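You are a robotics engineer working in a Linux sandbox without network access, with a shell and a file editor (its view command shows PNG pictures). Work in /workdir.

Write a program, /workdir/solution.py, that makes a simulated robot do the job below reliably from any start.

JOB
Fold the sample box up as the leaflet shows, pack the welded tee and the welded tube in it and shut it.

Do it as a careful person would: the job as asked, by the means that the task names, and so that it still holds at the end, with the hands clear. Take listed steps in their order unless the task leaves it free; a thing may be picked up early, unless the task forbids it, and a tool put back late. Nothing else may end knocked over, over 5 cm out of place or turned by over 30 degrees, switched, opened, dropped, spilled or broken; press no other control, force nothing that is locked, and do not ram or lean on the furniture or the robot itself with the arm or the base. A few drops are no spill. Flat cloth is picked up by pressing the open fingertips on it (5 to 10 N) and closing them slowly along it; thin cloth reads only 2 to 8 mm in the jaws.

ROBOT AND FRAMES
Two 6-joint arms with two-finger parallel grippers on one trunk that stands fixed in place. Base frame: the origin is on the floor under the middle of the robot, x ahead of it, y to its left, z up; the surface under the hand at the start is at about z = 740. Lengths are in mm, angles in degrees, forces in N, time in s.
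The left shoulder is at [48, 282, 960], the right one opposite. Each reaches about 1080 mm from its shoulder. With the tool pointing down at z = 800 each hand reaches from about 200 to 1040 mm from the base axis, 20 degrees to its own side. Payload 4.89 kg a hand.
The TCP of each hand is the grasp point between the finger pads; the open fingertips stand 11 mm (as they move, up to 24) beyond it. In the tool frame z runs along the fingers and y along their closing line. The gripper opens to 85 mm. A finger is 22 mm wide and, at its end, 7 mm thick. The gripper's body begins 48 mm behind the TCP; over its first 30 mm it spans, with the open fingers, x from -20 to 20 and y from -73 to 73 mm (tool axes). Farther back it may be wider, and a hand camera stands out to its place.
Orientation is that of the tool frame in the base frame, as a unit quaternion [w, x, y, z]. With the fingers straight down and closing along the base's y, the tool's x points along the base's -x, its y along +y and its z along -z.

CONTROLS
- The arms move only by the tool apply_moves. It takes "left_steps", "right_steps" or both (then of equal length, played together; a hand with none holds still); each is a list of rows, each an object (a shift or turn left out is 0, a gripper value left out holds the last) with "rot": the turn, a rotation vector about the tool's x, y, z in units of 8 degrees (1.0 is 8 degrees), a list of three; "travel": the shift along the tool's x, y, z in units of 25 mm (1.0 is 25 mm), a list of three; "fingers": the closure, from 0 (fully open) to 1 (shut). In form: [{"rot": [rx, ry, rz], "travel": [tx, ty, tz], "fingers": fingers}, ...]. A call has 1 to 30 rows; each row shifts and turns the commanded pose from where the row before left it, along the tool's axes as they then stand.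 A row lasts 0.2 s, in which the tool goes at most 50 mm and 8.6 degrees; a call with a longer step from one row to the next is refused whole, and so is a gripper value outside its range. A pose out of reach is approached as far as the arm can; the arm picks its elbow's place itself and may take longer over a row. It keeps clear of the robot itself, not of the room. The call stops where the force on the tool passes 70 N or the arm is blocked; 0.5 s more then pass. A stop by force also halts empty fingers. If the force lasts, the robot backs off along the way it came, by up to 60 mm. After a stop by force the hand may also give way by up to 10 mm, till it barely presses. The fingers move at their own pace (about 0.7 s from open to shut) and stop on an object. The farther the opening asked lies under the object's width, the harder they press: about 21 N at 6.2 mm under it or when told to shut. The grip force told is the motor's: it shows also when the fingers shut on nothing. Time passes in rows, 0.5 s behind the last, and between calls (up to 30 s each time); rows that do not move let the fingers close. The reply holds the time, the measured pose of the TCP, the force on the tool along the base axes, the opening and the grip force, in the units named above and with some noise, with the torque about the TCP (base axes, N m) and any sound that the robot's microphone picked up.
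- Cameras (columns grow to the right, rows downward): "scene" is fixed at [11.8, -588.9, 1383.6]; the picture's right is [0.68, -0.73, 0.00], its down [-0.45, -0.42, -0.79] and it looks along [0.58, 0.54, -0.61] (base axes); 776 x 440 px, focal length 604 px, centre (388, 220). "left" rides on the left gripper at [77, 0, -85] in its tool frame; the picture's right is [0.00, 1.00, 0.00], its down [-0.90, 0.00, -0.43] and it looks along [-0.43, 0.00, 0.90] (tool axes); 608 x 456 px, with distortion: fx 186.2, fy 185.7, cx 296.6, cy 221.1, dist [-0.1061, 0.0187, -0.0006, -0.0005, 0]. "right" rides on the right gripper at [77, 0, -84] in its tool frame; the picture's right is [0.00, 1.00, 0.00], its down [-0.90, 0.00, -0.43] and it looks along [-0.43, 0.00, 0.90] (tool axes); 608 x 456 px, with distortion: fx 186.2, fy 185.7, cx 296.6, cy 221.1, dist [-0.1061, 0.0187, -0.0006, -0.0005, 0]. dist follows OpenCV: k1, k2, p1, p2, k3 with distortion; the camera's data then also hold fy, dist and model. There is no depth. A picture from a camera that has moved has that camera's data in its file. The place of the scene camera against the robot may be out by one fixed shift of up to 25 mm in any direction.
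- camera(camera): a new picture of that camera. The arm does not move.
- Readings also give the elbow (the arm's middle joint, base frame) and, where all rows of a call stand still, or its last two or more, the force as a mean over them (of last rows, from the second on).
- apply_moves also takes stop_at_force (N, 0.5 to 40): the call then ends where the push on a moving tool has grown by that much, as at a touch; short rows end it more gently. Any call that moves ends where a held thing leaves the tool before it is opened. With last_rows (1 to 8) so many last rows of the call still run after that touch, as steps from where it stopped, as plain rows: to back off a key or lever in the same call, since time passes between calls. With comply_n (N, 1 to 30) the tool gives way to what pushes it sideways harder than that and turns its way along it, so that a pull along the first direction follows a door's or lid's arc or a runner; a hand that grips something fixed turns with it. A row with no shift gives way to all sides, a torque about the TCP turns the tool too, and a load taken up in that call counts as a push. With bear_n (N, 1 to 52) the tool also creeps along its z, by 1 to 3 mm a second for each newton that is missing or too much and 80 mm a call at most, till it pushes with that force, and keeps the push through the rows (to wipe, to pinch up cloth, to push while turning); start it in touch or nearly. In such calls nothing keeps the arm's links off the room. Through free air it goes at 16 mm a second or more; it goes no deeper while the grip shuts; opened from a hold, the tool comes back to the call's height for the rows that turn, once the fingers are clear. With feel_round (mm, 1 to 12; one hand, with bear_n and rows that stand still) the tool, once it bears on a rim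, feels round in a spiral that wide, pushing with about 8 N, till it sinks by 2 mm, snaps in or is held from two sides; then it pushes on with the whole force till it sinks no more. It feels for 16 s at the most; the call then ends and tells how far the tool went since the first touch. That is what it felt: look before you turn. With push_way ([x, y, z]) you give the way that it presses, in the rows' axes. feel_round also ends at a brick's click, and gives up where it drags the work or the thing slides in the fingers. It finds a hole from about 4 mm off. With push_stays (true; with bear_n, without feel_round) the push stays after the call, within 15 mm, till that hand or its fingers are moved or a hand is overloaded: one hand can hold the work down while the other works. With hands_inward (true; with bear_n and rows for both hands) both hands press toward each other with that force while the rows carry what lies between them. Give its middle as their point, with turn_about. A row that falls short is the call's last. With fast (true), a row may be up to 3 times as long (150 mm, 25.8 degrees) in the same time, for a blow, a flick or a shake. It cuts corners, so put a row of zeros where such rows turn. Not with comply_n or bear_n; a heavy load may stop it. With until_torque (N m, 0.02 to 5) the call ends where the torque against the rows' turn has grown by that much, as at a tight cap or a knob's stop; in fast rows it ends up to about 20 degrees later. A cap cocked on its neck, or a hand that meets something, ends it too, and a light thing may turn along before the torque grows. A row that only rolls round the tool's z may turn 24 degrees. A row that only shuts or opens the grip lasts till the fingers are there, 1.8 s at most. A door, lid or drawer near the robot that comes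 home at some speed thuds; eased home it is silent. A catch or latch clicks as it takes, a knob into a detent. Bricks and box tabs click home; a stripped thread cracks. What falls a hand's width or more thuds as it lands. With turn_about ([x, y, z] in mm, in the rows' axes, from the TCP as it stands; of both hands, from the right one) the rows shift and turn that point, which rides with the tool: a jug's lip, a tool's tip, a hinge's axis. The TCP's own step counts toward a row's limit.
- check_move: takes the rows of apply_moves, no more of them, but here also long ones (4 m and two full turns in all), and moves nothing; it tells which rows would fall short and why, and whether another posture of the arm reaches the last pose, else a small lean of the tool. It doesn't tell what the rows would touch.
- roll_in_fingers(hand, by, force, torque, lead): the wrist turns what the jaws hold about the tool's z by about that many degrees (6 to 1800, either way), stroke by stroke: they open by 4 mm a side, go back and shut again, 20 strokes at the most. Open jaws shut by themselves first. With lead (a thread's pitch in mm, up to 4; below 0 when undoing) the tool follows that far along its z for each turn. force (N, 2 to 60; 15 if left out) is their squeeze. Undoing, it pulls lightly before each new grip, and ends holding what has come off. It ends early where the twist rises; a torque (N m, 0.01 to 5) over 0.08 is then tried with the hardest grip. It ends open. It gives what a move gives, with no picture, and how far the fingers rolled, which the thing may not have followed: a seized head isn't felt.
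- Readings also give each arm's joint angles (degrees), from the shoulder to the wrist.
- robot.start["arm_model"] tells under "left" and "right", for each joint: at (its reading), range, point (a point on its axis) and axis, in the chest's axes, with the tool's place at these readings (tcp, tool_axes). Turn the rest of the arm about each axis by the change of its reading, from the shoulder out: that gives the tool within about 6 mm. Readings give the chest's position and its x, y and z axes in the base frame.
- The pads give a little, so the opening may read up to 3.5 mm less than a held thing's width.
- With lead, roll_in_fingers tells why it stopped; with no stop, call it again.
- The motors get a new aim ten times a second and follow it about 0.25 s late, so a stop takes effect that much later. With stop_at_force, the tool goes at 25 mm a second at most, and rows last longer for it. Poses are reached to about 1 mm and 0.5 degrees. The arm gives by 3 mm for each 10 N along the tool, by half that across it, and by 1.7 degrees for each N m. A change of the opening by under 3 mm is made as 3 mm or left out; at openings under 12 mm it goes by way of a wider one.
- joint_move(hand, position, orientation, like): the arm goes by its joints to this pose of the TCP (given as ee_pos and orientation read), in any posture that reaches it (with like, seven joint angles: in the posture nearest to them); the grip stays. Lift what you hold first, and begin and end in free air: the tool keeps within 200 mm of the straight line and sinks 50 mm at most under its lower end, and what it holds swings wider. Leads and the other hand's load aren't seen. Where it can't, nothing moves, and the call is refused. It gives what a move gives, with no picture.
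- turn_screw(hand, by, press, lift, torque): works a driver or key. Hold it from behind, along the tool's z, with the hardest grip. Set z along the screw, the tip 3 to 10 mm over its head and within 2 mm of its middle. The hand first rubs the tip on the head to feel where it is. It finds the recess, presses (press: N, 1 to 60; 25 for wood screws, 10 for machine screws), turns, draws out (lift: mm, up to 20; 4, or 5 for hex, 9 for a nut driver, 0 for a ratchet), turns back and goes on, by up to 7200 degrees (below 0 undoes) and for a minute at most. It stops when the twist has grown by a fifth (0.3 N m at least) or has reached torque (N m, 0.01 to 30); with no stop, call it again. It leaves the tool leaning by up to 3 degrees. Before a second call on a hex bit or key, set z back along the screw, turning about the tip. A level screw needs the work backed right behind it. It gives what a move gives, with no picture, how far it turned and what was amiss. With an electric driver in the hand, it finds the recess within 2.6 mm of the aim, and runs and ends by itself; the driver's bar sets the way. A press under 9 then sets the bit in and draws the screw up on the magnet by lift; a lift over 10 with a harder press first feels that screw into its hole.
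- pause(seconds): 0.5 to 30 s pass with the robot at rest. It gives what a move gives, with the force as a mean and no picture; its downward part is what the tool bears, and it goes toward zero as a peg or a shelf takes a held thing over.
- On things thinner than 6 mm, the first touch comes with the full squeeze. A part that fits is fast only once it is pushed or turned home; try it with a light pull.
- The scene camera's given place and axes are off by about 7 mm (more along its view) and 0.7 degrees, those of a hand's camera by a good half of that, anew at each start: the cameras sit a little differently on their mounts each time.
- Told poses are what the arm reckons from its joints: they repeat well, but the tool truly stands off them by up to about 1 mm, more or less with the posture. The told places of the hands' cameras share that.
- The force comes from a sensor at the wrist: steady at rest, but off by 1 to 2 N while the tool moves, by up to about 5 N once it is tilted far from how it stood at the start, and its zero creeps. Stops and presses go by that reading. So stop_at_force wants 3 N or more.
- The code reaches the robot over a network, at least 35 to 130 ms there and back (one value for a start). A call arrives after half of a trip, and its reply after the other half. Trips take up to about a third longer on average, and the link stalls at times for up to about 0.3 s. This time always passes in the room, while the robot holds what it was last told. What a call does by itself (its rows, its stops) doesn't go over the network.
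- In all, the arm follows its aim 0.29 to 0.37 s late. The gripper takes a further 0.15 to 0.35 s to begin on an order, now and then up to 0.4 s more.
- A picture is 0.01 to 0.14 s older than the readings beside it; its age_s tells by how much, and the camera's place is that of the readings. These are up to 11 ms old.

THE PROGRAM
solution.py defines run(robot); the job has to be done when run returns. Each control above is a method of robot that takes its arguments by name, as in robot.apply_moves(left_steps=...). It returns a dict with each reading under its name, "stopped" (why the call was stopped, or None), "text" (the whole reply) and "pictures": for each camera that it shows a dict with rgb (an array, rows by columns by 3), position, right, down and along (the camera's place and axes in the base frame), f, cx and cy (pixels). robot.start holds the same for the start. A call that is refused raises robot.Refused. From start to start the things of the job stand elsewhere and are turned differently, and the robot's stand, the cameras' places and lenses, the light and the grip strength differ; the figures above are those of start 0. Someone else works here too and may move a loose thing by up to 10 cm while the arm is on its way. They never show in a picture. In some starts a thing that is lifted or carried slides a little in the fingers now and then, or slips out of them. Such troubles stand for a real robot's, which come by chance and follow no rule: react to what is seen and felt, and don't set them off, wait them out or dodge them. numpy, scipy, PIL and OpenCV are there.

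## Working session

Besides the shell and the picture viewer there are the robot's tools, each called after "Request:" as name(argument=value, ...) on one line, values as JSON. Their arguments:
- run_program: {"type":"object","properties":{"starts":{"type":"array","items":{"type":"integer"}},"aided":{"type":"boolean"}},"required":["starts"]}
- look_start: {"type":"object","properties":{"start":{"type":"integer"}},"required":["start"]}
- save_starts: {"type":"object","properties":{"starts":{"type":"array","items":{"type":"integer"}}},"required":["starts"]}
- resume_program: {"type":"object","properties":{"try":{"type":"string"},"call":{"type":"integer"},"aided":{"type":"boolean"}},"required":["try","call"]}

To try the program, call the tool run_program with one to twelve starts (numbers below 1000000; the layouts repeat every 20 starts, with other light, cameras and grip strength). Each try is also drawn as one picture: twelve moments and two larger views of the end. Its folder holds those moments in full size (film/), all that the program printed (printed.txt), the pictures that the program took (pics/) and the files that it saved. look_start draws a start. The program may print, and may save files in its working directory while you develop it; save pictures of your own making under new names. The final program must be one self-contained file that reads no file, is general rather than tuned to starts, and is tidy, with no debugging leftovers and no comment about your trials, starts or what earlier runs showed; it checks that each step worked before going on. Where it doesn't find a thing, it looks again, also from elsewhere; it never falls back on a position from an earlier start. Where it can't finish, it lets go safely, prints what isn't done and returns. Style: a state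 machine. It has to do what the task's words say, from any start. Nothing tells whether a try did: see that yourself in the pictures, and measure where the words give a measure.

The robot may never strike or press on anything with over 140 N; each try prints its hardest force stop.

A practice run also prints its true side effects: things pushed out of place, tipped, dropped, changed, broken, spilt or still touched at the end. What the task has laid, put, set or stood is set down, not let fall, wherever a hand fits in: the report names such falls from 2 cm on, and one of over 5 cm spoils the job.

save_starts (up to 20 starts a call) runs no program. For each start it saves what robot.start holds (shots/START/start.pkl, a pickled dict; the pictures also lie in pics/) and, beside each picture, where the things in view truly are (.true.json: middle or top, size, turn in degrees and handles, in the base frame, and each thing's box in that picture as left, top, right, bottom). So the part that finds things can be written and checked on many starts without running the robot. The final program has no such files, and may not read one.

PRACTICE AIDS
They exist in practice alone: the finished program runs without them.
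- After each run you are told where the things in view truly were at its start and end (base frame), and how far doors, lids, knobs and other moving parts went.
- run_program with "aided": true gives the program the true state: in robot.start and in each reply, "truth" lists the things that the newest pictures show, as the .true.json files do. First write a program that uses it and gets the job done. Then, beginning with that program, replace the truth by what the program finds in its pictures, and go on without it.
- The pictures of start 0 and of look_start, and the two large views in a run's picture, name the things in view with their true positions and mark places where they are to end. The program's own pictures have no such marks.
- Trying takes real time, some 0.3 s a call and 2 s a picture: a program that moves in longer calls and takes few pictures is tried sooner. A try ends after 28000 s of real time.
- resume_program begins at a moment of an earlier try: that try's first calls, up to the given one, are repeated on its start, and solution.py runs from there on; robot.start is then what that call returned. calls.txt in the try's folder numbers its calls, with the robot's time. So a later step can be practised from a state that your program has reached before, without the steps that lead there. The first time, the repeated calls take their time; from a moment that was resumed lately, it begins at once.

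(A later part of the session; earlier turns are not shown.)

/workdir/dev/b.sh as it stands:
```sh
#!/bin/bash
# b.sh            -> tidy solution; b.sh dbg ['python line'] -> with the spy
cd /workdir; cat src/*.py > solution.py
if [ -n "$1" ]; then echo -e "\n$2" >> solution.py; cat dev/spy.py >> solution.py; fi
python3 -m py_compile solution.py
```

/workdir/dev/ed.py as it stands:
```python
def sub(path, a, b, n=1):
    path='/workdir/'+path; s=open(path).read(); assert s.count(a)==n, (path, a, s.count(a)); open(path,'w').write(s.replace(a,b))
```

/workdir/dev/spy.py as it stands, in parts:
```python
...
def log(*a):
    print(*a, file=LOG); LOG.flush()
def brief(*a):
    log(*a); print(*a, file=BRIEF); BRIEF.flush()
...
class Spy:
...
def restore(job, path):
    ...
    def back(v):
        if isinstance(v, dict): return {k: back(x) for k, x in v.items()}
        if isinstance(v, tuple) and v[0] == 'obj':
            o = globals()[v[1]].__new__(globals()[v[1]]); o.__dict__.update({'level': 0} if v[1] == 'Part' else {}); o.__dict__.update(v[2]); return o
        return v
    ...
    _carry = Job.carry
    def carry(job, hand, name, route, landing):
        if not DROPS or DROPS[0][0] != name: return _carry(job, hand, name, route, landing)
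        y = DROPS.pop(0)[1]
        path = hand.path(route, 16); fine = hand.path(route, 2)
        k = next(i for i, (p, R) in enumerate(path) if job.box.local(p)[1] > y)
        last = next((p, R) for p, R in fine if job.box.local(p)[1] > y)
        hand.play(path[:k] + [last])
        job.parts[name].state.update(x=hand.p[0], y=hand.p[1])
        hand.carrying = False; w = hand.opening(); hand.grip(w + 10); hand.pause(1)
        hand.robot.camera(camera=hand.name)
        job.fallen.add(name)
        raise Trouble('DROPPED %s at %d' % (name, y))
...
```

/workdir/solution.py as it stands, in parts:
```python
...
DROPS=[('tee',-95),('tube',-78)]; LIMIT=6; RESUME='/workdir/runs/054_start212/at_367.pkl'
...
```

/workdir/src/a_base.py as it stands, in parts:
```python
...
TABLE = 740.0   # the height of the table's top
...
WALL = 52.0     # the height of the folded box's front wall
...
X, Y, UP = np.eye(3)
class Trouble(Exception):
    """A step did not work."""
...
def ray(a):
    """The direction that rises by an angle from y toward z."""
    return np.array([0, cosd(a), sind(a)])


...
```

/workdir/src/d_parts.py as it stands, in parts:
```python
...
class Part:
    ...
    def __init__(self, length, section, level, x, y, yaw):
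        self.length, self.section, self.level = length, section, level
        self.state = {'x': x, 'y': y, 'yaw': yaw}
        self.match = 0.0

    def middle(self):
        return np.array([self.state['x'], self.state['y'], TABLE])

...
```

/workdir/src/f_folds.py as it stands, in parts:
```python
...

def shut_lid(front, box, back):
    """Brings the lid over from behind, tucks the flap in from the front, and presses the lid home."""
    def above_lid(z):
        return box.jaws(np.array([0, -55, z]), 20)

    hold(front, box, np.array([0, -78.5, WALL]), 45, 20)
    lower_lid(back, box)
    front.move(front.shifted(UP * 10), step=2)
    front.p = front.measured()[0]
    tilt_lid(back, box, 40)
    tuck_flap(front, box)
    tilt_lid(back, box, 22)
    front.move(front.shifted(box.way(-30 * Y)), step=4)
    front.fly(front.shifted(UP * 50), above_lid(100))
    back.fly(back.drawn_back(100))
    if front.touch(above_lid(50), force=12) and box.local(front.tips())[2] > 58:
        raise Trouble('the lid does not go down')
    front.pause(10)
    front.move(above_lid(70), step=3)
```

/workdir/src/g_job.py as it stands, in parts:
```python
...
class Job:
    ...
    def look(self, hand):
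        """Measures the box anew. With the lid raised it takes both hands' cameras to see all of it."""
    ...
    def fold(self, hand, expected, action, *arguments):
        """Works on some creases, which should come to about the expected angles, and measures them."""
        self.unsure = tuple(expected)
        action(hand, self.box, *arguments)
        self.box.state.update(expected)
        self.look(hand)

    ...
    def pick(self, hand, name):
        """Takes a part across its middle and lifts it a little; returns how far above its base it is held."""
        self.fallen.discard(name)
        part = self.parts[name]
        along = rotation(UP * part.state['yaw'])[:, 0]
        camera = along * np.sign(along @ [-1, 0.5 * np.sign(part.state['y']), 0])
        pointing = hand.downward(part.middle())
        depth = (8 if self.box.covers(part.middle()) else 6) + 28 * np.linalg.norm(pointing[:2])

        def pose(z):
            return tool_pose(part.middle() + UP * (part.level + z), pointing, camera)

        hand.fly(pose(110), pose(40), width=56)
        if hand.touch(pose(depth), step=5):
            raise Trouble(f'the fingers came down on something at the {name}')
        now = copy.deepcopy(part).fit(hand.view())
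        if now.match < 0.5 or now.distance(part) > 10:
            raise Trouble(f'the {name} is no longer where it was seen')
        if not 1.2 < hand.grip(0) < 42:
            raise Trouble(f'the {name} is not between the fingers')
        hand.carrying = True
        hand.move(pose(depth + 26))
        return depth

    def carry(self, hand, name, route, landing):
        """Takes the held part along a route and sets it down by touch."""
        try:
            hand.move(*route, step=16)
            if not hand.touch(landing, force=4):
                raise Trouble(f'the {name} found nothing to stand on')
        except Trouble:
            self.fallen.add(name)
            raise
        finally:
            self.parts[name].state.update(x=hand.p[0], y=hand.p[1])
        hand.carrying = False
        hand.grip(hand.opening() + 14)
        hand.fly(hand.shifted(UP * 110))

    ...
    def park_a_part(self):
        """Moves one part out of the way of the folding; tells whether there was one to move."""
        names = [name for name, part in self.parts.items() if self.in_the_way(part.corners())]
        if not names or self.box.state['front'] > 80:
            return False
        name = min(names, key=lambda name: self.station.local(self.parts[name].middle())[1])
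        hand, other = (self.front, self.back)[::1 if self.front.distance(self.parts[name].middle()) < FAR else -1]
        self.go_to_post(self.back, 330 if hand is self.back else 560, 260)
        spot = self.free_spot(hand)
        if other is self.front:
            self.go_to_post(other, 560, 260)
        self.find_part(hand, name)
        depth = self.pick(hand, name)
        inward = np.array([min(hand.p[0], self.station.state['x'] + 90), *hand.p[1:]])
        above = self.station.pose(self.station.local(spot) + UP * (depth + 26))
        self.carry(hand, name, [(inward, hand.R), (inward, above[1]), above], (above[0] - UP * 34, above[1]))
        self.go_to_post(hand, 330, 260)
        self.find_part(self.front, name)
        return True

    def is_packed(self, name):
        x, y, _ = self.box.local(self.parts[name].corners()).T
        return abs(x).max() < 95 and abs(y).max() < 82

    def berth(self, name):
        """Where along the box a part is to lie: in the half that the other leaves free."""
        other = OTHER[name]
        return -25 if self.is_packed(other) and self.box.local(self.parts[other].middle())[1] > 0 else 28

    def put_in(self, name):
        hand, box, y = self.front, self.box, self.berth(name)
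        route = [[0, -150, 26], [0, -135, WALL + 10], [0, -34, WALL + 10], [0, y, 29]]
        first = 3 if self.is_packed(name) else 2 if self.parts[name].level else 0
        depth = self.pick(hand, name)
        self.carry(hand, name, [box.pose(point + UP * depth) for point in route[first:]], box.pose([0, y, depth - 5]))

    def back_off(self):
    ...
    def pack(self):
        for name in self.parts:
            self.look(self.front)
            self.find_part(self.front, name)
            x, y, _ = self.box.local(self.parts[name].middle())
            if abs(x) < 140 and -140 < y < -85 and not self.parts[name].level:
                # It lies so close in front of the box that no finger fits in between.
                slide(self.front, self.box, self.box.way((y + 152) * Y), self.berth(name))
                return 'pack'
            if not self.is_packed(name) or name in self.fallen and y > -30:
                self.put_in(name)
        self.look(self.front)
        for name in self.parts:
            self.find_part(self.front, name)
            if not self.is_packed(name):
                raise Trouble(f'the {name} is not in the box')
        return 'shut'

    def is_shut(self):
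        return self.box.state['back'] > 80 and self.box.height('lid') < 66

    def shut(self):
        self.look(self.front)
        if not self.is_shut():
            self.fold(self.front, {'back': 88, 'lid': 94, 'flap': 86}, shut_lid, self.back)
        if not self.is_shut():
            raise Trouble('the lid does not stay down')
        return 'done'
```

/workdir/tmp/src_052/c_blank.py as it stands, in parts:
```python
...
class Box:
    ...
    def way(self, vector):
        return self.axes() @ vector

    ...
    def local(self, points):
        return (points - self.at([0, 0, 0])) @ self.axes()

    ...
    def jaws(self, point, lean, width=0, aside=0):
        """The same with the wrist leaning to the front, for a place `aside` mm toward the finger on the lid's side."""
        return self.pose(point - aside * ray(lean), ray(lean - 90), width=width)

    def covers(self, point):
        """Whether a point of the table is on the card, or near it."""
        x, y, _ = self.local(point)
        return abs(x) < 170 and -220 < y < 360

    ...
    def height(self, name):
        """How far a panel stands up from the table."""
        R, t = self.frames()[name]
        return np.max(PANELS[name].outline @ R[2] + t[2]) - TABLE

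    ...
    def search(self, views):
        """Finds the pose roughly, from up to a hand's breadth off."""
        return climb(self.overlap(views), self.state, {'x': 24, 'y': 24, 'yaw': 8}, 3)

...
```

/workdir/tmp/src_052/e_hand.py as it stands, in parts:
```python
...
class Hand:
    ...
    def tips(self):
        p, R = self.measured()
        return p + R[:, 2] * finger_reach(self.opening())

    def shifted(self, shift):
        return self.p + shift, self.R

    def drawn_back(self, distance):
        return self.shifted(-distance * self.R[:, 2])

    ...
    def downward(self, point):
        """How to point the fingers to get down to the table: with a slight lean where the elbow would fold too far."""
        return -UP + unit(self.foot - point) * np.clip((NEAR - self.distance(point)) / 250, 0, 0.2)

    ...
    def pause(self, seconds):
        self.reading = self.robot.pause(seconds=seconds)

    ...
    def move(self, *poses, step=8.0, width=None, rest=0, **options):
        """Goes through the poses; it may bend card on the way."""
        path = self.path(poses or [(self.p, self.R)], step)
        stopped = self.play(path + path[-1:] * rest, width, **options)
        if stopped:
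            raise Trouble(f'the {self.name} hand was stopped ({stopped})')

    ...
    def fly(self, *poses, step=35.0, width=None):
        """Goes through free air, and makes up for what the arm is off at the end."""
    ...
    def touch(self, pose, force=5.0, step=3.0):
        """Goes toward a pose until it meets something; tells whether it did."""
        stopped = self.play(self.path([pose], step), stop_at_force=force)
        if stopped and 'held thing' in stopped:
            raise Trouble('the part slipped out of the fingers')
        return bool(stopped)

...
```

```bash
cd /workdir; grep -vE "hop|retreat|pause|pick.fly|look BF q0.8" runs/057_start212/log.txt | cut -c1-150 | head -80
```

```text
start side-=89 side+=89 front=89 top=85 inner=94 lid=30 flap=53 wing-=103 wing+=103 fe-=90 be-=85 be+=85 @524,6,741/-2/0 tee@722,-265,750/-47/0 tube@4
== pack #367 0s
#371 part tee m0.98 L0 721 -262 134 err -1 3 1
#373 936s pick.touch r tip 211 -260 10 F -1 -0 1 w56 oF 0 0 -0 |  
#374 pregrip m0.99 moved 2 -1 0
#375 939s pick.grip r tip 211 -260 5 F -1 -1 1 w4 oF 0 1 -0 | tee@724,-263,751/-46/0 
#376 940s put_in.pick r tip 210 -260 31 F -1 0 -0 w4 oF -0 1 -0 | tee@724,-263,777/-46/0 
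#377 945s put_in.carry r tip 1 -93 67 F -1 -0 1 w4 oF 0 0 -0 | tee@522,-87,813/-2/0 
#378 947s carry.grip r tip 1 -93 67 F -1 -0 1 w14 oF 0 1 -0 | @524,7,741/-2/0 tee@522,-176,749/4/137 
#380 TROUBLE DROPPED tee at -95
== pack #387 962s
#393 part tee m0.88 L0 524 -180 5 err 2 -4 1
#395 976s pick.touch r tip 9 -188 12 F -1 -0 1 w56 oF 0 1 -0 |  
#396 pregrip m0.98 moved -2 -0 0
#397 978s pick.grip r tip 10 -189 13 F -1 -2 13 w16 oF 1 0 -0 | tee@523,-178,754/5/120 
#398 980s put_in.pick r tip 9 -188 33 F -1 -0 -0 w4 oF 0 0 -0 | tee@522,-173,771/5/91 
#399 984s carry.carry r tip 3 25 55 F -2 -18 44 w4 oF -0 0 0 | top=90 inner=89 lid=32 @531,116,741/-3/0 tee@526,41,794/-3/91 
#400 985s carry.touch r tip 4 25 56 F -2 -1 3 w4 oF 0 0 -0 | @532,118,741/-2/0 tee@527,41,794/-2/91 ['stopped in row 2 (right hand): the force on the 
#401 987s carry.grip r tip 4 26 56 F -1 -1 3 w18 oF 0 0 -0 | @532,119,741/-2/0 tee@527,42,794/-2/97 
#402 989s carry.fly r tip 4 25 165 F -2 0 0 w18 oF -0 0 -0 | tee@527,41,794/-2/88 
#405 992s look BF q0.76 531,119/-2.6 x-1.4 y+0.2 yaw-0.6 back=40(40) lid=32(32) flap=53(53)
#407 part tube m0.92 L0 428 -259 179 err -1 1 -1
#409 999s pick.touch r tip -86 -384 10 F -1 0 1 w56 oF 0 1 -0 |  
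#410 pregrip m0.96 moved 1 0 0
#411 1002s pick.grip r tip -86 -384 6 F -1 0 1 w20 oF 1 0 -0 | tube@429,-260,750/-1/0 
#412 1003s put_in.pick r tip -86 -383 31 F -1 -0 -0 w20 oF 0 1 -0 | tube@429,-260,776/-1/0 
#413 1009s put_in.carry r tip -1 -78 67 F -1 -0 0 w20 oF 1 1 -1 | @532,118,741/-2/0 tee@528,55,752/-2/137 tube@529,41,811/-2/0 
#414 1011s carry.grip r tip -1 -78 68 F -1 0 1 w30 oF 0 1 -0 | tube@529,41,802/-3/1 
#416 TROUBLE DROPPED tube at -78
== pack #424 1027s
#428 1032s look BF q0.78 530,119/-2.5 x-1.7 y+0.7 yaw-0.5 back=40(40) lid=32(32) flap=57(53)
#436 TROUBLE the tee is not to be seen
== pack #442 1054s
#446 1059s look BF q0.76 530,119/-2.5 x-1.6 y+0.7 yaw-0.5 back=40(40) lid=32(32) flap=63(53)
#454 TROUBLE the tee is not to be seen
== pack #461 1083s
#465 1087s look BF q0.75 531,119/-2.7 x-1.5 y+0.9 yaw-0.7 back=40(40) lid=32(32) flap=42(53)
#474 TROUBLE the tee is not to be seen
== pack #480 1111s
#484 1115s look BF q0.74 530,118/-2.7 x-1.6 y+0.4 yaw-0.7 back=40(40) lid=32(32) flap=42(53)
#492 TROUBLE the tee is not to be seen
end #501 1139s x=532 y=118 yaw=-2 side-=89 side+=89 front=89 back=40 top=90 inner=89 lid=32 flap=53 wing-=103 wing+=103 fe-=90 be-=85 be+=85
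```

```bash
cd /workdir; PYTHONPATH=dev python3 - <<'E'
from ed import sub
sub('src/d_parts.py', '''        self.state = {'x': x, 'y': y, 'yaw': yaw}
''', '''        self.toppled = section[:, 1].max() > 25
        self.state = {'x': x, 'y': y, 'yaw': yaw}
''')
sub('src/g_job.py', '''        """Takes a part across its middle and lifts it a little; returns how far above its base it is held."""''',
 '''        """Takes a part across its middle and lifts it a little; returns how far it may hang below the fingertips."""''')
sub('src/g_job.py', '''        pointing = hand.downward(part.middle())
        depth = (8 if self.box.covers(part.middle()) else 6) + 28 * np.linalg.norm(pointing[:2])
''', '''        pointing, width = hand.downward(part.middle()), 56
        if self.is_packed(name) and self.box.local(part.middle())[1] < -22:
            pointing, width = self.box.way(ray(-110)), 48 if part.toppled else 32
        depth = (8 if self.box.covers(part.middle()) else 6) + width / 2 * np.linalg.norm(pointing[:2])
''')
sub('src/g_job.py', "hand.fly(pose(110), pose(40), width=56)", "hand.fly(pose(110), pose(60), width=width)")
sub('src/g_job.py', '''        hand.move(pose(depth + 26))
        return depth
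''', '''        hang = 22 if part.toppled else depth   # a toppled tee turns in the fingers, till they hold the rim of its plate
        hand.move(pose(hang + 26))
        return hang
''')
sub('src/g_job.py', '''    def carry(self, hand, name, route, landing):
        """Takes the held part along a route and sets it down by touch."""
        try:
            hand.move(*route, step=16)
            if not hand.touch(landing, force=4):
''', '''    def carry(self, hand, name, route):
        """Takes the held part along a route and sets it down by touch."""
        try:
            hand.move(*route, step=16)
            if not hand.touch(hand.shifted(UP * (TABLE - hand.tips()[2])), force=4):
''')
sub('src/g_job.py', '''        depth = self.pick(hand, name)
        inward =''', '''        hang = self.pick(hand, name)
        inward =''')
sub('src/g_job.py', '''UP * (depth + 26))
        self.carry(hand, name, [(inward, hand.R), (inward, above[1]), above], (above[0] - UP * 34, above[1]))
''', '''UP * (hang + 26))
        self.carry(hand, name, [(inward, hand.R), (inward, above[1]), above])
''')
sub('src/g_job.py', '''        hand, box, y = self.front, self.box, self.berth(name)
        route = [[0, -150, 26], [0, -135, WALL + 10], [0, -34, WALL + 10], [0, y, 29]]
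        first = 3 if self.is_packed(name) else 2 if self.parts[name].level else 0
        depth = self.pick(hand, name)
        self.carry(hand, name, [box.pose(point + UP * depth) for point in route[first:]], box.pose([0, y, depth - 5]))
''', '''        route = [[0, -150, 26], [0, -135, WALL + 14], [0, -34, WALL + 14], [0, self.berth(name), 29]]
        first = 3 if self.is_packed(name) else 2 if self.parts[name].level else 0
        hang = self.pick(self.front, name)
        self.carry(self.front, name, [self.box.pose(point + UP * hang) for point in route[first:]])
''')
sub('src/g_job.py', "name in self.fallen and y > -30:", "name in self.fallen and y > -50:")
sub('dev/spy.py', "def carry(job, hand, name, route, landing):", "def carry(job, hand, name, route):")
sub('dev/spy.py', "_carry(job, hand, name, route, landing)", "_carry(job, hand, name, route)")
sub('dev/spy.py', "{'level': 0}", "{'level': 0, 'toppled': False}")
E
dev/b.sh dbg "DROPS=[('tee',-95),('tube',-78)]; LIMIT=6; RESUME='/workdir/runs/054_start212/at_367.pkl'"
```

```text
(no output)
```

Request:
resume_program(try="054_start212", call=367, aided=true)

```text
start 212: the program ran to its end; ended at 1157 s after 125 calls; force stops 0; side effects: none; picture: runs/058_start212/film.png
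truly, at the start (base frame, mm): sample box middle [526.0, 20.0, 741.0], turned -11.0 degrees; welded tee middle [722.0, -265.0, 750.0], turned -47.0 degrees; sample box inside top [527.0, 21.0, 743.0], turned -11.0 degrees; welded tube middle [486.0, 440.0, 750.0], turned -65.0 degrees; sample box lid flap middle [585.0, 318.0, 741.0], turned to 0.0 degrees (shut 90.0, open 0.0); sample box right lid wing middle [671.0, 206.0, 741.0], turned to 0.0 degrees (shut 90.0, open 0.0); sample box lid middle [566.0, 223.0, 741.0], turned to 0.0 degrees (shut 90.0, open 0.0); sample box right front ear middle [620.0, -108.0, 741.0], turned to -0.0 degrees (shut 90.0, open 0.0); sample box inner wall middle [495.0, -139.0, 741.0], turned to 0.0 degrees (shut 90.0, open 0.0); sample box wall top middle [501.0, -112.0, 741.0], turned to -0.0 degrees (shut 90.0, open 0.0); sample box left lid wing middle [463.0, 246.0, 741.0], turned to 0.0 degrees (shut 90.0, open 0.0); sample box front wall middle [506.0, -85.0, 741.0], turned to -0.0 degrees (shut 90.0, open 0.0); sample box right side middle [640.0, -3.0, 741.0], turned to 0.0 degrees (shut 90.0, open 0.0); sample box right back ear middle [661.0, 101.0, 741.0], turned to 0.0 degrees (shut 90.0, open 0.0); sample box back wall middle [547.0, 124.0, 741.0], turned to -0.0 degrees (shut 90.0, open 0.0); leaflet middle [816.0, 38.0, 873.0], turned -93.0 degrees
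truly, at the end (base frame, mm): sample box middle [524.0, 6.0, 741.0], turned -2.0 degrees; sample box inside top [524.0, 7.0, 743.0], turned -2.0 degrees; sample box wall top middle [521.0, -73.0, 791.0], turned to 85.1 degrees (shut 90.0, open 0.0); sample box front wall middle [521.0, -76.0, 766.0], turned to 89.4 degrees (shut 90.0, open 0.0); sample box inner wall middle [521.0, -69.0, 767.0], turned to 94.1 degrees (shut 90.0, open 0.0); sample box lid flap middle [521.0, -65.0, 766.0], turned to 85.8 degrees (shut 90.0, open 0.0); sample box lid middle [525.0, 13.0, 788.0], turned to 94.0 degrees (shut 90.0, open 0.0); sample box right side middle [616.0, 2.0, 766.0], turned to 89.5 degrees (shut 90.0, open 0.0); sample box left lid wing middle [442.0, 13.0, 770.0], turned to 102.7 degrees (shut 90.0, open 0.0); sample box left side middle [433.0, 9.0, 766.0], turned to 89.5 degrees (shut 90.0, open 0.0); sample box back wall middle [528.0, 88.0, 766.0], turned to 87.6 degrees (shut 90.0, open 0.0); leaflet middle [816.0, 38.0, 873.0], turned -93.0 degrees; yellow plug middle [543.0, 626.0, 748.0], turned -90.0 degrees
truly, parts that move: sample box lid flap turns from 90 (shut) to 0 (open) degrees: 0 at the start, 0 to 98.5 on the way, 85.8 at the end; sample box right lid wing turns from 90 (shut) to 0 (open) degrees: 0 at the start, 0 to 103.2 on the way, 102.5 at the end; sample box lid turns from 90 (shut) to 0 (open) degrees: 0 at the start, 0 to 94 on the way, 94 at the end; sample box right front ear turns from 90 (shut) to 0 (open) degrees: -0 at the start, -0 to -0 on the way, -0 at the end; sample box inner wall turns from 90 (shut) to 0 (open) degrees: 0 at the start, 0 to 94.1 on the way, 94.1 at the end; sample box wall top turns from 90 (shut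) to 0 (open) degrees: -0 at the start, -0 to 85.1 on the way, 85.1 at the end; sample box left lid wing turns from 90 (shut) to 0 (open) degrees: 0 at the start, 0 to 103.3 on the way, 102.7 at the end; sample box front wall turns from 90 (shut) to 0 (open) degrees: -0 at the start, -0 to 89.5 on the way, 89.4 at the end
Could not pack the tee and the tube: DROPPED tee at -95.
Could not pack the tee and the tube: DROPPED tube at -78.
Could not shut the lid: the lid does not stay down.
The box is folded, packed and shut.
```

```bash
cd /workdir; grep -vE "hop|retreat|pause|pick.fly|look BF q0.8" runs/058_start212/log.txt | cut -c1-150 | sed '/== shut/,/^end/{/^end/!d}' | head -80
```

```text
start side-=89 side+=89 front=89 top=85 inner=94 lid=30 flap=53 wing-=103 wing+=103 fe-=90 be-=85 be+=85 @524,6,741/-2/0 tee@722,-265,750/-47/0 tube@4
== pack #367 0s
#371 part tee m0.98 L0 721 -262 133 err -1 3 -0
#374 938s pick.touch r tip 209 -261 11 F -1 0 1 w56 oF -0 1 -0 |  
#375 pregrip m0.99 moved 1 -1 1
#376 941s pick.grip r tip 209 -261 6 F -1 0 1 w4 oF -0 0 -0 | tee@723,-264,751/-47/0 
#377 942s put_in.pick r tip 209 -261 32 F -1 1 0 w4 oF -0 0 0 | tee@722,-264,776/-47/0 
#378 947s put_in.carry r tip -0 -94 71 F -1 -0 0 w4 oF 0 1 0 | tee@521,-87,815/-3/0 
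#379 949s carry.grip r tip -0 -94 71 F -1 -0 1 w14 oF 0 0 -0 | tee@513,-175,750/-5/0 
#381 TROUBLE DROPPED tee at -95
== pack #389 965s
#395 part tee m1.00 L0 512 -174 176 err -1 1 1
#397 979s pick.touch r tip -2 -181 13 F -1 -0 1 w56 oF 1 1 -0 |  
#398 pregrip m0.98 moved 0 1 -1
#399 981s pick.grip r tip -2 -181 8 F -1 -0 1 w4 oF 0 1 -0 | tee@513,-175,751/-4/0 
#400 983s put_in.pick r tip -2 -181 34 F -1 -0 -0 w4 oF 0 1 -0 | tee@513,-175,777/-4/0 
#401 987s carry.carry r tip 0 28 37 F -1 -0 -0 w4 oF 0 1 -1 | tee@524,35,779/-2/0 
#402 990s carry.touch r tip 0 28 11 F -1 0 1 w4 oF 0 1 -1 | tee@524,35,753/-2/0 ['stopped in row 11 (right hand): the force on the tool changed by as 
#403 992s carry.grip r tip 0 28 11 F -1 0 0 w18 oF 0 1 -0 |  
#404 993s carry.fly r tip -1 28 121 F -1 -0 -0 w18 oF 0 0 -0 |  
#410 part tube m0.92 L0 428 -260 179 err -1 0 -1
#412 1005s pick.touch r tip -83 -270 11 F -2 -0 1 w56 oF 0 1 0 |  
#413 pregrip m0.97 moved 0 0 1
#414 1008s pick.grip r tip -83 -270 6 F -2 0 2 w20 oF 0 1 -0 | tube@429,-260,750/-1/0 
#415 1009s put_in.pick r tip -83 -270 32 F -1 1 -0 w20 oF 0 1 -0 | tube@429,-260,776/-1/0 
#416 1013s put_in.carry r tip 0 -77 71 F -1 -0 1 w20 oF 0 1 -0 | tube@520,-71,816/-2/0 
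#417 1015s carry.grip r tip 0 -77 72 F -1 -0 1 w30 oF 0 1 -0 | tube@501,-257,750/-24/90 
#419 TROUBLE DROPPED tube at -78
== pack #427 1030s
#433 part tee m1.00 L0 524 36 178 err 0 2 0
#438 part tube m0.95 L0 501 -256 156 err 0 1 0
#440 1050s pick.touch r tip -10 -265 10 F -1 -1 1 w56 oF 0 1 -0 |  
#441 pregrip m0.97 moved 0 0 0
#442 1053s pick.grip r tip -10 -265 6 F -1 -1 1 w20 oF 0 1 -0 | tube@500,-257,750/-24/90 
#443 1054s put_in.pick r tip -10 -265 32 F -1 0 -1 w20 oF 0 1 -0 | tube@500,-257,776/-24/90 
#444 1059s carry.carry r tip -0 -25 35 F -1 0 1 w20 oF 0 1 -0 | tube@521,-19,779/-3/90 
#445 1062s carry.touch r tip -0 -26 9 F -1 0 1 w20 oF 1 1 -0 | tube@521,-19,753/-2/90 ['stopped in row 11 (right hand): the force on the tool changed 
#446 1064s carry.grip r tip -0 -26 10 F -1 0 1 w34 oF 1 1 -0 |  
#447 1066s carry.fly r tip -0 -26 120 F -1 -0 0 w34 oF 0 1 -0 |  
#452 part tee m0.99 L0 525 36 178 err 1 2 0
#454 part tube m0.98 L0 522 -19 179 err 0 0 1
end #492 1156s x=524 y=6 yaw=-2 side-=90 side+=90 front=89 back=88 top=85 inner=94 lid=94 flap=86 wing-=103 wing+=102 fe-=90 be-=90 be+=90
```

```bash
cd /workdir; sed -n '/== shut/,$p' runs/058_start212/log.txt | cut -c1-170
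```

```text
== shut #454 1074s
#455 1076s hop.fly r tip 34 -155 170 F -1 1 1 w85 oF 1 1 -0 |  
#457 1076s look BF q0.87 522,7/-2.4 x-1.5 y+0.9 yaw-0.4 back=39(40) lid=30(30) flap=63(53)
#458 1082s hold.fly r tip -1 -71 73 F -1 1 2 w68 oF 0 0 -0 |  
#459 1083s hold.touch r tip -0 -71 60 F -2 1 3 w68 oF 1 0 -0 |  ['stopped in row 4 (right hand): the force on the tool changed by as muc']
#460 1085s hold.bear r tip 0 -70 60 F -4 1 20 w69 oF 0 0 -1 |  
#461 1088s lower_lid.fly l tip -2 232 49 F 0 0 2 w75 oF -4 1 21 |  
#462 1088s lower_lid.fly l tip 0 233 48 F 0 0 2 w75 oF -4 1 21 |  
#463 1093s shut_lid.lower_lid l tip -1 142 84 F 1 0 1 w75 oF -4 1 20 | back=55 lid=37 be-=87 be+=87 
#464 1097s shut_lid.lower_lid l tip -1 58 64 F -0 1 2 w76 oF -4 1 20 | back=88 lid=58 be-=89 be+=89 tee@524,34,753/-2/0 
#465 1098s fold.shut_lid r tip -0 -71 63 F -2 1 1 w68 oF -0 0 2 |  ['stopped in row 5 (right hand): the held thing left the tool; the comma']
#466 1100s fold.shut_lid r tip -0 -71 70 F -2 1 0 w68 oF -0 1 2 |  
#467 1101s shut_lid.tilt_lid l tip 0 55 60 F 0 0 2 w76 oF -2 1 1 | lid=61 
#468 1105s tuck_flap.fly r tip 0 -89 114 F -2 1 1 w0 oF 0 0 2 | back=90 tee@525,34,753/-2/0 tube@521,-19,753/-3/90 
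#469 1111s shut_lid.tuck_flap r tip 0 -72 55 F -3 -2 4 w0 oF 1 2 2 | back=86 lid=79 flap=98 @524,7,741/-2/0 tee@525,35,753/-2/0 tube@521,-19,753/-2/90 
#470 1112s shut_lid.tilt_lid l tip -0 50 52 F -1 5 5 w77 oF -2 -2 2 | lid=81 tube@522,-19,753/-2/90 
#471 1114s fold.shut_lid r tip -0 -85 54 F -1 2 1 w0 oF 1 2 3 | flap=92 @524,6,741/-2/0 tee@525,34,753/-2/0 tube@522,-20,753/-2/90 ['stopped in row 4 (left hand): the hel
#472 1116s fold.shut_lid r tip -0 -101 54 F -2 2 1 w0 oF 0 0 1 |  
#473 1117s shut_lid.fly r tip -0 -56 100 F -1 -0 1 w0 oF 1 -0 2 | @524,5,741/-2/0 
#474 1118s shut_lid.fly l tip 0 87 142 F -0 -0 1 w75 oF -1 -0 1 |  
#475 1123s shut_lid.touch r tip 0 -56 50 F -1 0 3 w0 oF 1 -0 1 | back=88 lid=94 flap=86 @524,6,741/-2/0 
#476 pause | 
#477 1135s fold.shut_lid r tip -0 -55 70 F -1 1 1 w0 oF 0 -0 1 |  
#478 1138s hop.fly l tip 16 302 258 F 0 0 0 w85 oF -1 1 1 |  
#479 1139s hop.fly l tip 16 301 261 F 1 0 -0 w85 oF -1 1 1 |  
#480 1141s hop.fly r tip 35 -155 170 F -1 0 0 w85 oF 1 1 -0 |  
#482 1141s look BF q0.73 523,6/-2.3 x-0.7 y-0.0 yaw-0.3 back=88(88) lid=86(94) flap=86(86)
#482 TROUBLE the lid does not stay down
#483 pause | 
#484 pause | 
#485 1147s back_off.retreat r tip 34 -155 219 F -1 -0 0 w85 oF 0 0 -0 |  
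#486 1148s retreat.fly r tip 33 -155 230 F -0 -0 -1 w85 oF 1 0 -0 |  
#487 1150s hop.fly r tip 40 -305 260 F -0 0 1 w85 oF 0 0 -0 |  
#488 1152s hop.fly l tip 9 451 260 F 0 -0 0 w85 oF -1 0 0 |  
== shut #488 1152s
#489 1154s hop.fly l tip 15 301 260 F 0 1 -1 w85 oF -1 0 0 |  
#490 1156s hop.fly r tip 34 -154 170 F -1 -0 1 w85 oF 0 1 -0 |  
#492 1156s look BF q0.84 524,6/-2.3 x-0.3 y+0.0 yaw-0.3 back=89(88) lid=88(94) flap=87(86)
end #492 1156s x=524 y=6 yaw=-2 side-=90 side+=90 front=89 back=88 top=85 inner=94 lid=94 flap=86 wing-=103 wing+=102 fe-=90 be-=90 be+=90
```

```bash
cd /workdir; PYTHONPATH=dev python3 - <<'E'
from ed import sub
sub('src/f_folds.py', '''def shut_lid(front, box, back):
    """Brings the lid over from behind, tucks the flap in from the front, and presses the lid home."""
    def above_lid(z):
        return box.jaws(np.array([0, -55, z]), 20)

''', '''def above_lid(box, z):
    return box.jaws(np.array([0, -55, z]), 20)


def press_lid(hand, box):
    """Presses the lid home, its flap being tucked in."""
    hand.fly(above_lid(box, 100), width=0)
    if hand.touch(above_lid(box, 50), force=12) and box.local(hand.tips())[2] > 58:
        raise Trouble('the lid does not go down')
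    hand.pause(10)
    hand.move(above_lid(box, 70), step=3)


def shut_lid(front, box, back):
    """Brings the lid over from behind, tucks the flap in from the front, and presses the lid home."""
''')
sub('src/f_folds.py', '''    front.fly(front.shifted(UP * 50), above_lid(100))
    back.fly(back.drawn_back(100))
    if front.touch(above_lid(50), force=12) and box.local(front.tips())[2] > 58:
        raise Trouble('the lid does not go down')
    front.pause(10)
    front.move(above_lid(70), step=3)
''', '''    front.fly(front.shifted(UP * 50), above_lid(box, 100))
    back.fly(back.drawn_back(100))
    press_lid(front, box)
''')
sub('src/g_job.py', '''    def is_shut(self):
        return self.box.state['back'] > 80 and self.box.height('lid') < 66

    def shut(self):
        self.look(self.front)
        if not self.is_shut():
            self.fold(self.front, {'back': 88, 'lid': 94, 'flap': 86}, shut_lid, self.back)
        if not self.is_shut():
            raise Trouble('the lid does not stay down')
''', '''    def lid_is_below(self, height):
        return self.box.state['back'] > 75 and self.box.height('lid') < height

    def shut(self):
        self.look(self.front)
        closed = {'back': 88, 'lid': 94, 'flap': 86}
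        if self.lid_is_below(WALL + 45):
            self.fold(self.front, closed, press_lid)
        else:
            self.fold(self.front, closed, shut_lid, self.back)
        if not self.lid_is_below(WALL + 16):
            raise Trouble('the lid does not stay down')
''')
E
cat >> dev/spy.py <<'E'
def skip_once(name):
    f = globals()[name]
    def g(*a):
        globals()[name] = f; brief('SKIPPED', name)
    globals()[name] = g
for _n in globals().get('SKIP', ()): skip_once(_n)
E
dev/b.sh dbg "DROPS=[('tee',-112),('tube',-48)]; SKIP=['press_lid']; LIMIT=6; RESUME='/workdir/runs/054_start212/at_367.pkl'"
```

```text
(no output)
```

Request:
resume_program(try="054_start212", call=367, aided=true)

```text
start 212: the program ran to its end; ended at 1185 s after 142 calls; force stops 0; side effects: lb tube was dropped, not set down; welded tube was let fall 5 cm into its place; picture: runs/059_start212/film.png
truly, at the start (base frame, mm): sample box middle [526.0, 20.0, 741.0], turned -11.0 degrees; welded tee middle [722.0, -265.0, 750.0], turned -47.0 degrees; sample box inside top [527.0, 21.0, 743.0], turned -11.0 degrees; welded tube middle [486.0, 440.0, 750.0], turned -65.0 degrees; sample box lid flap middle [585.0, 318.0, 741.0], turned to 0.0 degrees (shut 90.0, open 0.0); sample box right lid wing middle [671.0, 206.0, 741.0], turned to 0.0 degrees (shut 90.0, open 0.0); sample box lid middle [566.0, 223.0, 741.0], turned to 0.0 degrees (shut 90.0, open 0.0); sample box right front ear middle [620.0, -108.0, 741.0], turned to -0.0 degrees (shut 90.0, open 0.0); sample box inner wall middle [495.0, -139.0, 741.0], turned to 0.0 degrees (shut 90.0, open 0.0); sample box wall top middle [501.0, -112.0, 741.0], turned to -0.0 degrees (shut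 90.0, open 0.0); sample box left lid wing middle [463.0, 246.0, 741.0], turned to 0.0 degrees (shut 90.0, open 0.0); sample box front wall middle [506.0, -85.0, 741.0], turned to -0.0 degrees (shut 90.0, open 0.0); sample box right side middle [640.0, -3.0, 741.0], turned to 0.0 degrees (shut 90.0, open 0.0); sample box right back ear middle [661.0, 101.0, 741.0], turned to 0.0 degrees (shut 90.0, open 0.0); sample box back wall middle [547.0, 124.0, 741.0], turned to -0.0 degrees (shut 90.0, open 0.0); leaflet middle [816.0, 38.0, 873.0], turned -93.0 degrees
truly, at the end (base frame, mm): sample box middle [528.0, 40.0, 741.0], turned -3.0 degrees; sample box inside top [528.0, 41.0, 743.0], turned -3.0 degrees; sample box wall top middle [524.0, -39.0, 791.0], turned to 85.1 degrees (shut 90.0, open 0.0); sample box front wall middle [524.0, -42.0, 766.0], turned to 89.4 degrees (shut 90.0, open 0.0); sample box inner wall middle [524.0, -35.0, 767.0], turned to 94.0 degrees (shut 90.0, open 0.0); sample box lid flap middle [524.0, -30.0, 766.0], turned to 85.8 degrees (shut 90.0, open 0.0); sample box lid middle [528.0, 47.0, 788.0], turned to 94.0 degrees (shut 90.0, open 0.0); sample box right side middle [619.0, 35.0, 766.0], turned to 89.5 degrees (shut 90.0, open 0.0); sample box left lid wing middle [445.0, 48.0, 770.0], turned to 102.7 degrees (shut 90.0, open 0.0); sample box left side middle [436.0, 44.0, 766.0], turned to 89.5 degrees (shut 90.0, open 0.0); sample box back wall middle [531.0, 122.0, 766.0], turned to 87.6 degrees (shut 90.0, open 0.0); leaflet middle [816.0, 38.0, 873.0], turned -93.0 degrees; yellow plug middle [543.0, 626.0, 748.0], turned -90.0 degrees
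truly, parts that move: sample box lid flap turns from 90 (shut) to 0 (open) degrees: 0 at the start, 0 to 101.7 on the way, 85.8 at the end; sample box right lid wing turns from 90 (shut) to 0 (open) degrees: 0 at the start, 0 to 103.2 on the way, 102.6 at the end; sample box lid turns from 90 (shut) to 0 (open) degrees: 0 at the start, 0 to 94 on the way, 94 at the end; sample box right front ear turns from 90 (shut) to 0 (open) degrees: -0 at the start, -0 to -0 on the way, -0 at the end; sample box inner wall turns from 90 (shut) to 0 (open) degrees: 0 at the start, 0 to 94.1 on the way, 94 at the end; sample box wall top turns from 90 (shut) to 0 (open) degrees: -0 at the start, -0 to 85.1 on the way, 85.1 at the end; sample box left lid wing turns from 90 (shut) to 0 (open) degrees: 0 at the start, 0 to 103.3 on the way, 102.7 at the end; sample box front wall turns from 90 (shut) to 0 (open) degrees: -0 at the start, -0 to 89.4 on the way, 89.4 at the end
Could not pack the tee and the tube: DROPPED tee at -112.
Could not pack the tee and the tube: DROPPED tube at -48.
Could not shut the lid: the lid does not stay down.
The box is folded, packed and shut.
```

```bash
cd /workdir; grep -vE "hop|retreat|pause|pick.fly|carry.fly|carry.grip.* w(18|34)|lower_lid|tilt_lid|hold\." runs/059_start212/log.txt | cut -c1-150 | head -90
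```

```text
start side-=89 side+=89 front=89 top=85 inner=94 lid=30 flap=53 wing-=103 wing+=103 fe-=90 be-=85 be+=85 @524,6,741/-2/0 tee@722,-265,750/-47/0 tube@4
== pack #367 0s
#369 0s look BF q0.86 523,7/-2.3 x-1.4 y+0.7 yaw-0.3 back=39 lid=30(30) flap=56(53)
#371 part tee m0.98 L0 721 -262 133 err -1 3 -0
#373 937s pick.touch r tip 210 -260 10 F -1 0 1 w56 oF -0 0 -0 |  
#374 pregrip m0.99 moved 1 -1 0
#375 940s pick.grip r tip 210 -260 5 F -1 0 1 w4 oF -0 0 -0 | tee@724,-263,751/-48/0 
#376 941s put_in.pick r tip 210 -260 32 F -2 -0 0 w4 oF -1 0 0 | tee@723,-263,777/-48/0 
#377 946s put_in.carry r tip 1 -111 71 F -1 -0 -0 w4 oF -0 0 0 | tee@521,-105,816/-2/0 
#378 948s carry.grip r tip 1 -111 71 F -1 -0 0 w14 oF -0 1 0 | tee@521,-105,750/-2/0 
#380 TROUBLE DROPPED tee at -112
== pack #387 963s
#391 967s look BF q0.86 523,7/-2.4 x-1.3 y+0.9 yaw-0.4 back=40(40) lid=30(30) flap=61(53)
#393 part tee m0.88 L0 520 -104 177 err -0 2 -1
#394 976s press_flat.fly r tip 0 28 65 F -0 -0 1 w70 oF 1 1 -0 |  
#395 979s press_flat.touch r tip 0 29 4 F -1 1 2 w70 oF 1 1 -0 |  ['stopped in row 14 (right hand): the force on the tool changed by as mu']
#396 981s press_flat.bear r tip 1 29 3 F -3 -2 15 w72 oF 0 0 -0 |  
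#397 984s slide.bear r tip 2 69 2 F -1 -4 12 w73 oF 1 1 -0 | back=38 @527,42,741/-3/0 
#398 985s slide.release r tip 0 28 12 F -1 -0 0 w70 oF 0 1 0 |  ['stopped in row 4 (right hand): the held thing left the tool; the comma']
#399 986s slide.release r tip 2 27 21 F -1 0 0 w70 oF 1 0 0 |  
#400 988s release.fly r tip 1 27 111 F -1 0 1 w70 oF 0 1 -0 |  
== pack #400 988s
#405 994s look BF q0.83 526,42/-2.6 x-0.9 y+0.4 yaw+0.4 back=37(38) lid=31(30) flap=66(53)
#407 part tee m0.98 L0 520 -103 179 err -1 2 1
#409 1003s pick.touch r tip 1 -146 13 F -1 0 1 w56 oF 0 0 -1 |  
#410 pregrip m0.99 moved 1 0 -2
#411 1005s pick.grip r tip 1 -146 8 F -1 -0 1 w4 oF 0 0 -0 | tee@522,-104,751/-1/0 
#412 1007s put_in.pick r tip 1 -146 33 F -1 -0 -0 w4 oF 0 0 -0 | tee@522,-104,776/-1/0 
#413 1011s carry.carry r tip -0 28 36 F -1 -0 0 w4 oF 0 -0 -0 | tee@529,70,779/-3/0 
#414 1014s carry.touch r tip 0 29 11 F -1 0 2 w4 oF 0 0 -1 | tee@529,70,753/-3/0 ['stopped in row 11 (right hand): the force on the tool changed by as
#420 1021s look BF q0.82 526,42/-2.6 x-1.0 y+0.3 yaw+0.4 back=37(38) lid=31(30) flap=62(53)
#423 part tube m0.89 L0 428 -259 183 err -1 1 3
#425 1030s pick.touch r tip -84 -306 11 F -1 0 2 w56 oF 1 1 -0 |  
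#426 pregrip m0.96 moved 2 0 -4
#427 1033s pick.grip r tip -84 -306 6 F -1 0 2 w20 oF 0 1 -0 | tube@429,-260,750/3/0 
#428 1034s put_in.pick r tip -85 -306 32 F -1 0 -0 w20 oF 0 0 0 | tube@429,-260,776/3/0 
#429 1039s put_in.carry r tip -0 -47 72 F -0 -0 -0 w20 oF 0 1 -0 | tube@526,-6,816/-2/0 
#430 1042s carry.grip r tip -0 -47 73 F -0 0 0 w30 oF 0 1 -0 | tube@525,-6,753/-4/0 
#432 TROUBLE DROPPED tube at -48
== pack #440 1057s
#444 1062s look BF q0.84 526,42/-2.6 x-0.9 y+0.5 yaw+0.4 back=37(38) lid=31(30) flap=61(53)
#446 part tee m1.00 L0 528 72 178 err -0 2 1
#449 1069s look BF q0.84 526,42/-2.6 x-0.8 y+0.4 yaw+0.4 back=37(38) lid=31(30) flap=60(53)
#451 part tube m0.99 L0 526 -5 177 err 1 1 1
#453 1077s pick.touch r tip 2 -47 14 F -0 -1 0 w32 oF 1 1 -0 |  
#454 pregrip m0.72 moved 4 -4 2
#455 1080s pick.grip r tip 2 -46 15 F -1 1 4 w22 oF 0 0 0 | tube@526,-4,754/-3/6 
#456 1081s put_in.pick r tip 2 -47 39 F -0 -0 -1 w20 oF 0 0 -0 | tube@526,-6,777/-4/13 
#457 1082s carry.carry r tip 0 -24 43 F -1 -1 -1 w20 oF 0 1 0 | tube@525,18,781/-2/7 
#458 1085s carry.touch r tip -0 -24 16 F -1 0 2 w20 oF 0 0 0 | tube@525,18,754/-2/7 ['stopped in row 11 (right hand): the force on the tool changed by
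#459 1087s carry.grip r tip -0 -24 17 F -1 -0 1 w35 oF 1 0 -0 | tube@525,18,753/-2/0 
#464 1092s look BF q0.81 526,43/-2.6 x-0.8 y+0.6 yaw+0.4 back=37(38) lid=31(30) flap=63(53)
#466 part tee m0.99 L0 528 72 179 err -0 2 2
#468 part tube m0.99 L0 525 18 178 err 0 0 0
== shut #468 1098s
#471 1100s look BF q0.83 526,42/-2.6 x-0.8 y+0.5 yaw+0.4 back=38(38) lid=30(30) flap=63(53)
#478 1122s fold.shut_lid r tip -0 -70 64 F -1 2 1 w68 oF -0 0 2 |  ['stopped in row 5 (right hand): the held thing left the tool; the comma']
#479 1123s fold.shut_lid r tip -0 -70 70 F -2 1 1 w68 oF 0 0 2 |  
#481 1128s tuck_flap.fly r tip 0 -89 113 F -2 1 1 w0 oF 0 -0 2 | back=90 
#482 1134s shut_lid.tuck_flap r tip 0 -72 55 F -1 -1 5 w0 oF -0 2 1 | back=86 lid=79 flap=100 @527,41,741/-3/0 tube@525,17,753/-2/0 
#484 1138s fold.shut_lid r tip -0 -85 54 F -2 1 1 w0 oF 0 1 1 | lid=82 flap=92 @528,40,741/-3/0 tee@530,68,753/-3/0 tube@525,16,753/-2/0 ['stopped in 
#485 1139s fold.shut_lid r tip 0 -102 54 F -1 1 2 w0 oF 0 1 1 |  
#486 1141s shut_lid.fly r tip -0 -55 100 F -1 0 0 w0 oF 1 0 1 |  
#487 1142s shut_lid.fly l tip -1 85 143 F 1 0 0 w75 oF -1 0 1 |  
#488 1143s shut_lid.fly l tip 0 86 143 F 1 -0 0 w75 oF -1 0 1 |  
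SKIPPED press_lid
#492 1148s look BF q0.85 526,40/-2.6 x-1.5 y+0.4 yaw+0.4 back=87(86) lid=82(82) flap=95(92)
#492 TROUBLE the lid does not stay down
== shut #498 1159s
#502 1163s look BF q0.84 527,40/-2.6 x-1.5 y+0.2 yaw+0.4 back=88(86) lid=82(82) flap=100(92)
#503 1166s press_lid.fly r tip 0 -56 99 F -1 0 1 w0 oF 0 1 -0 |  
#504 1170s press_lid.touch r tip 0 -56 50 F -1 1 3 w0 oF 0 1 0 | back=88 lid=94 flap=86 
#506 1183s fold.press_lid r tip 0 -56 69 F -1 0 0 w0 oF 0 0 0 |  
#509 1185s look BF q0.81 527,40/-2.8 x-1.2 y+0.2 yaw+0.2 back=89(88) lid=88(94) flap=87(86)
end #509 1185s x=528 y=40 yaw=-3 side-=90 side+=90 front=89 back=88 top=85 inner=94 lid=94 flap=86 wing-=103 wing+=103 fe-=90 be-=90 be+=90
```

```bash
cd /workdir; python3 - <<'E'
import glob,re
for f in sorted(glob.glob('runs/04[0-9]*/log.txt')+glob.glob('runs/05[0-4]*/log.txt')):
    out=[];base=None
    for l in open(f):
        m=re.search(r'^#(\d+) \S+ (\S+) \S tip \S+ \S+ (\S+) .* w(\d+) .*?\|.*?(tee|tube)@\S+?,\S+?,(\d+)/\S+/(\d+)',l)
        if not m: continue
        if re.search(r'\.pick$|\.carry$|carry.touch',m[2]) and 'held' not in l:
            name=m[5]; 
            if (name=='tee')!=(int(m[4])<10): continue
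            d=int(m[6])-740-int(m[3])
            if m[2].endswith('.pick'): base=d; out.append('| %s %d'%(name,d))
            else: out.append('%d'%d+('t%s'%m[7] if m[7]!='0' else ''))
    s=' '.join(out)
    if re.search(r'(^| )(-\d|0|1|2)( |$|t)',s): print(f[5:18],s)
E
```

```text
047_start51/l | tee 4 5 5 | tube 2 2 2 2 | tee 5 5 5 | tube 4 5 4
047_start56/l | tee 5 6 5 | tube 4 4 5 4 | tee 5 6t1 6 | tube 3 3 0
049_start115/ | tube 4 3 3 3 | tee 4 | tee 3 3 2 | tube 5 4 4
050_start117/ | tube 4 3 3 4 | tee 0 0 0 | tube 5 5 4
050_start118/ | tube 1 1 2 2 | tee 4 4 5 4 | tube 4 4 4
051_start100/ | tube 2 2 2 2 | tee 6 5 5 | tube 4 4 4
051_start118/ | tube 2 2 3t1 2t1 | tee 4 4 5 4 | tube 4 4 4
054_start212/ | tube 4 2 2 2 | tee 6 6 6 | tube 4 4 4
054_start213/ | tube 4 4 4 4 | tee 1 1t3 2t1 | tee 5 4 -1t1 -1 | tube 5 | tube 4 5 4
054_start214/ | tee 5 5 5 5 | tee 4 | tee 4 | tee 3 3 2 | tube 4 4 5
```

```bash
cd /workdir; PYTHONPATH=dev python3 - <<'E'
from ed import sub
sub('src/g_job.py', "[0, -135, WALL + 14], [0, -34, WALL + 14]", "[0, -135, WALL + 11], [0, -34, WALL + 11]")
E
dev/b.sh dbg "DROPS=[('tee',-96),('tube',-78)]; SKIP=['tuck_flap']; LIMIT=6; RESUME='/workdir/runs/054_start212/at_367.pkl'"
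```

```text
(no output)
```

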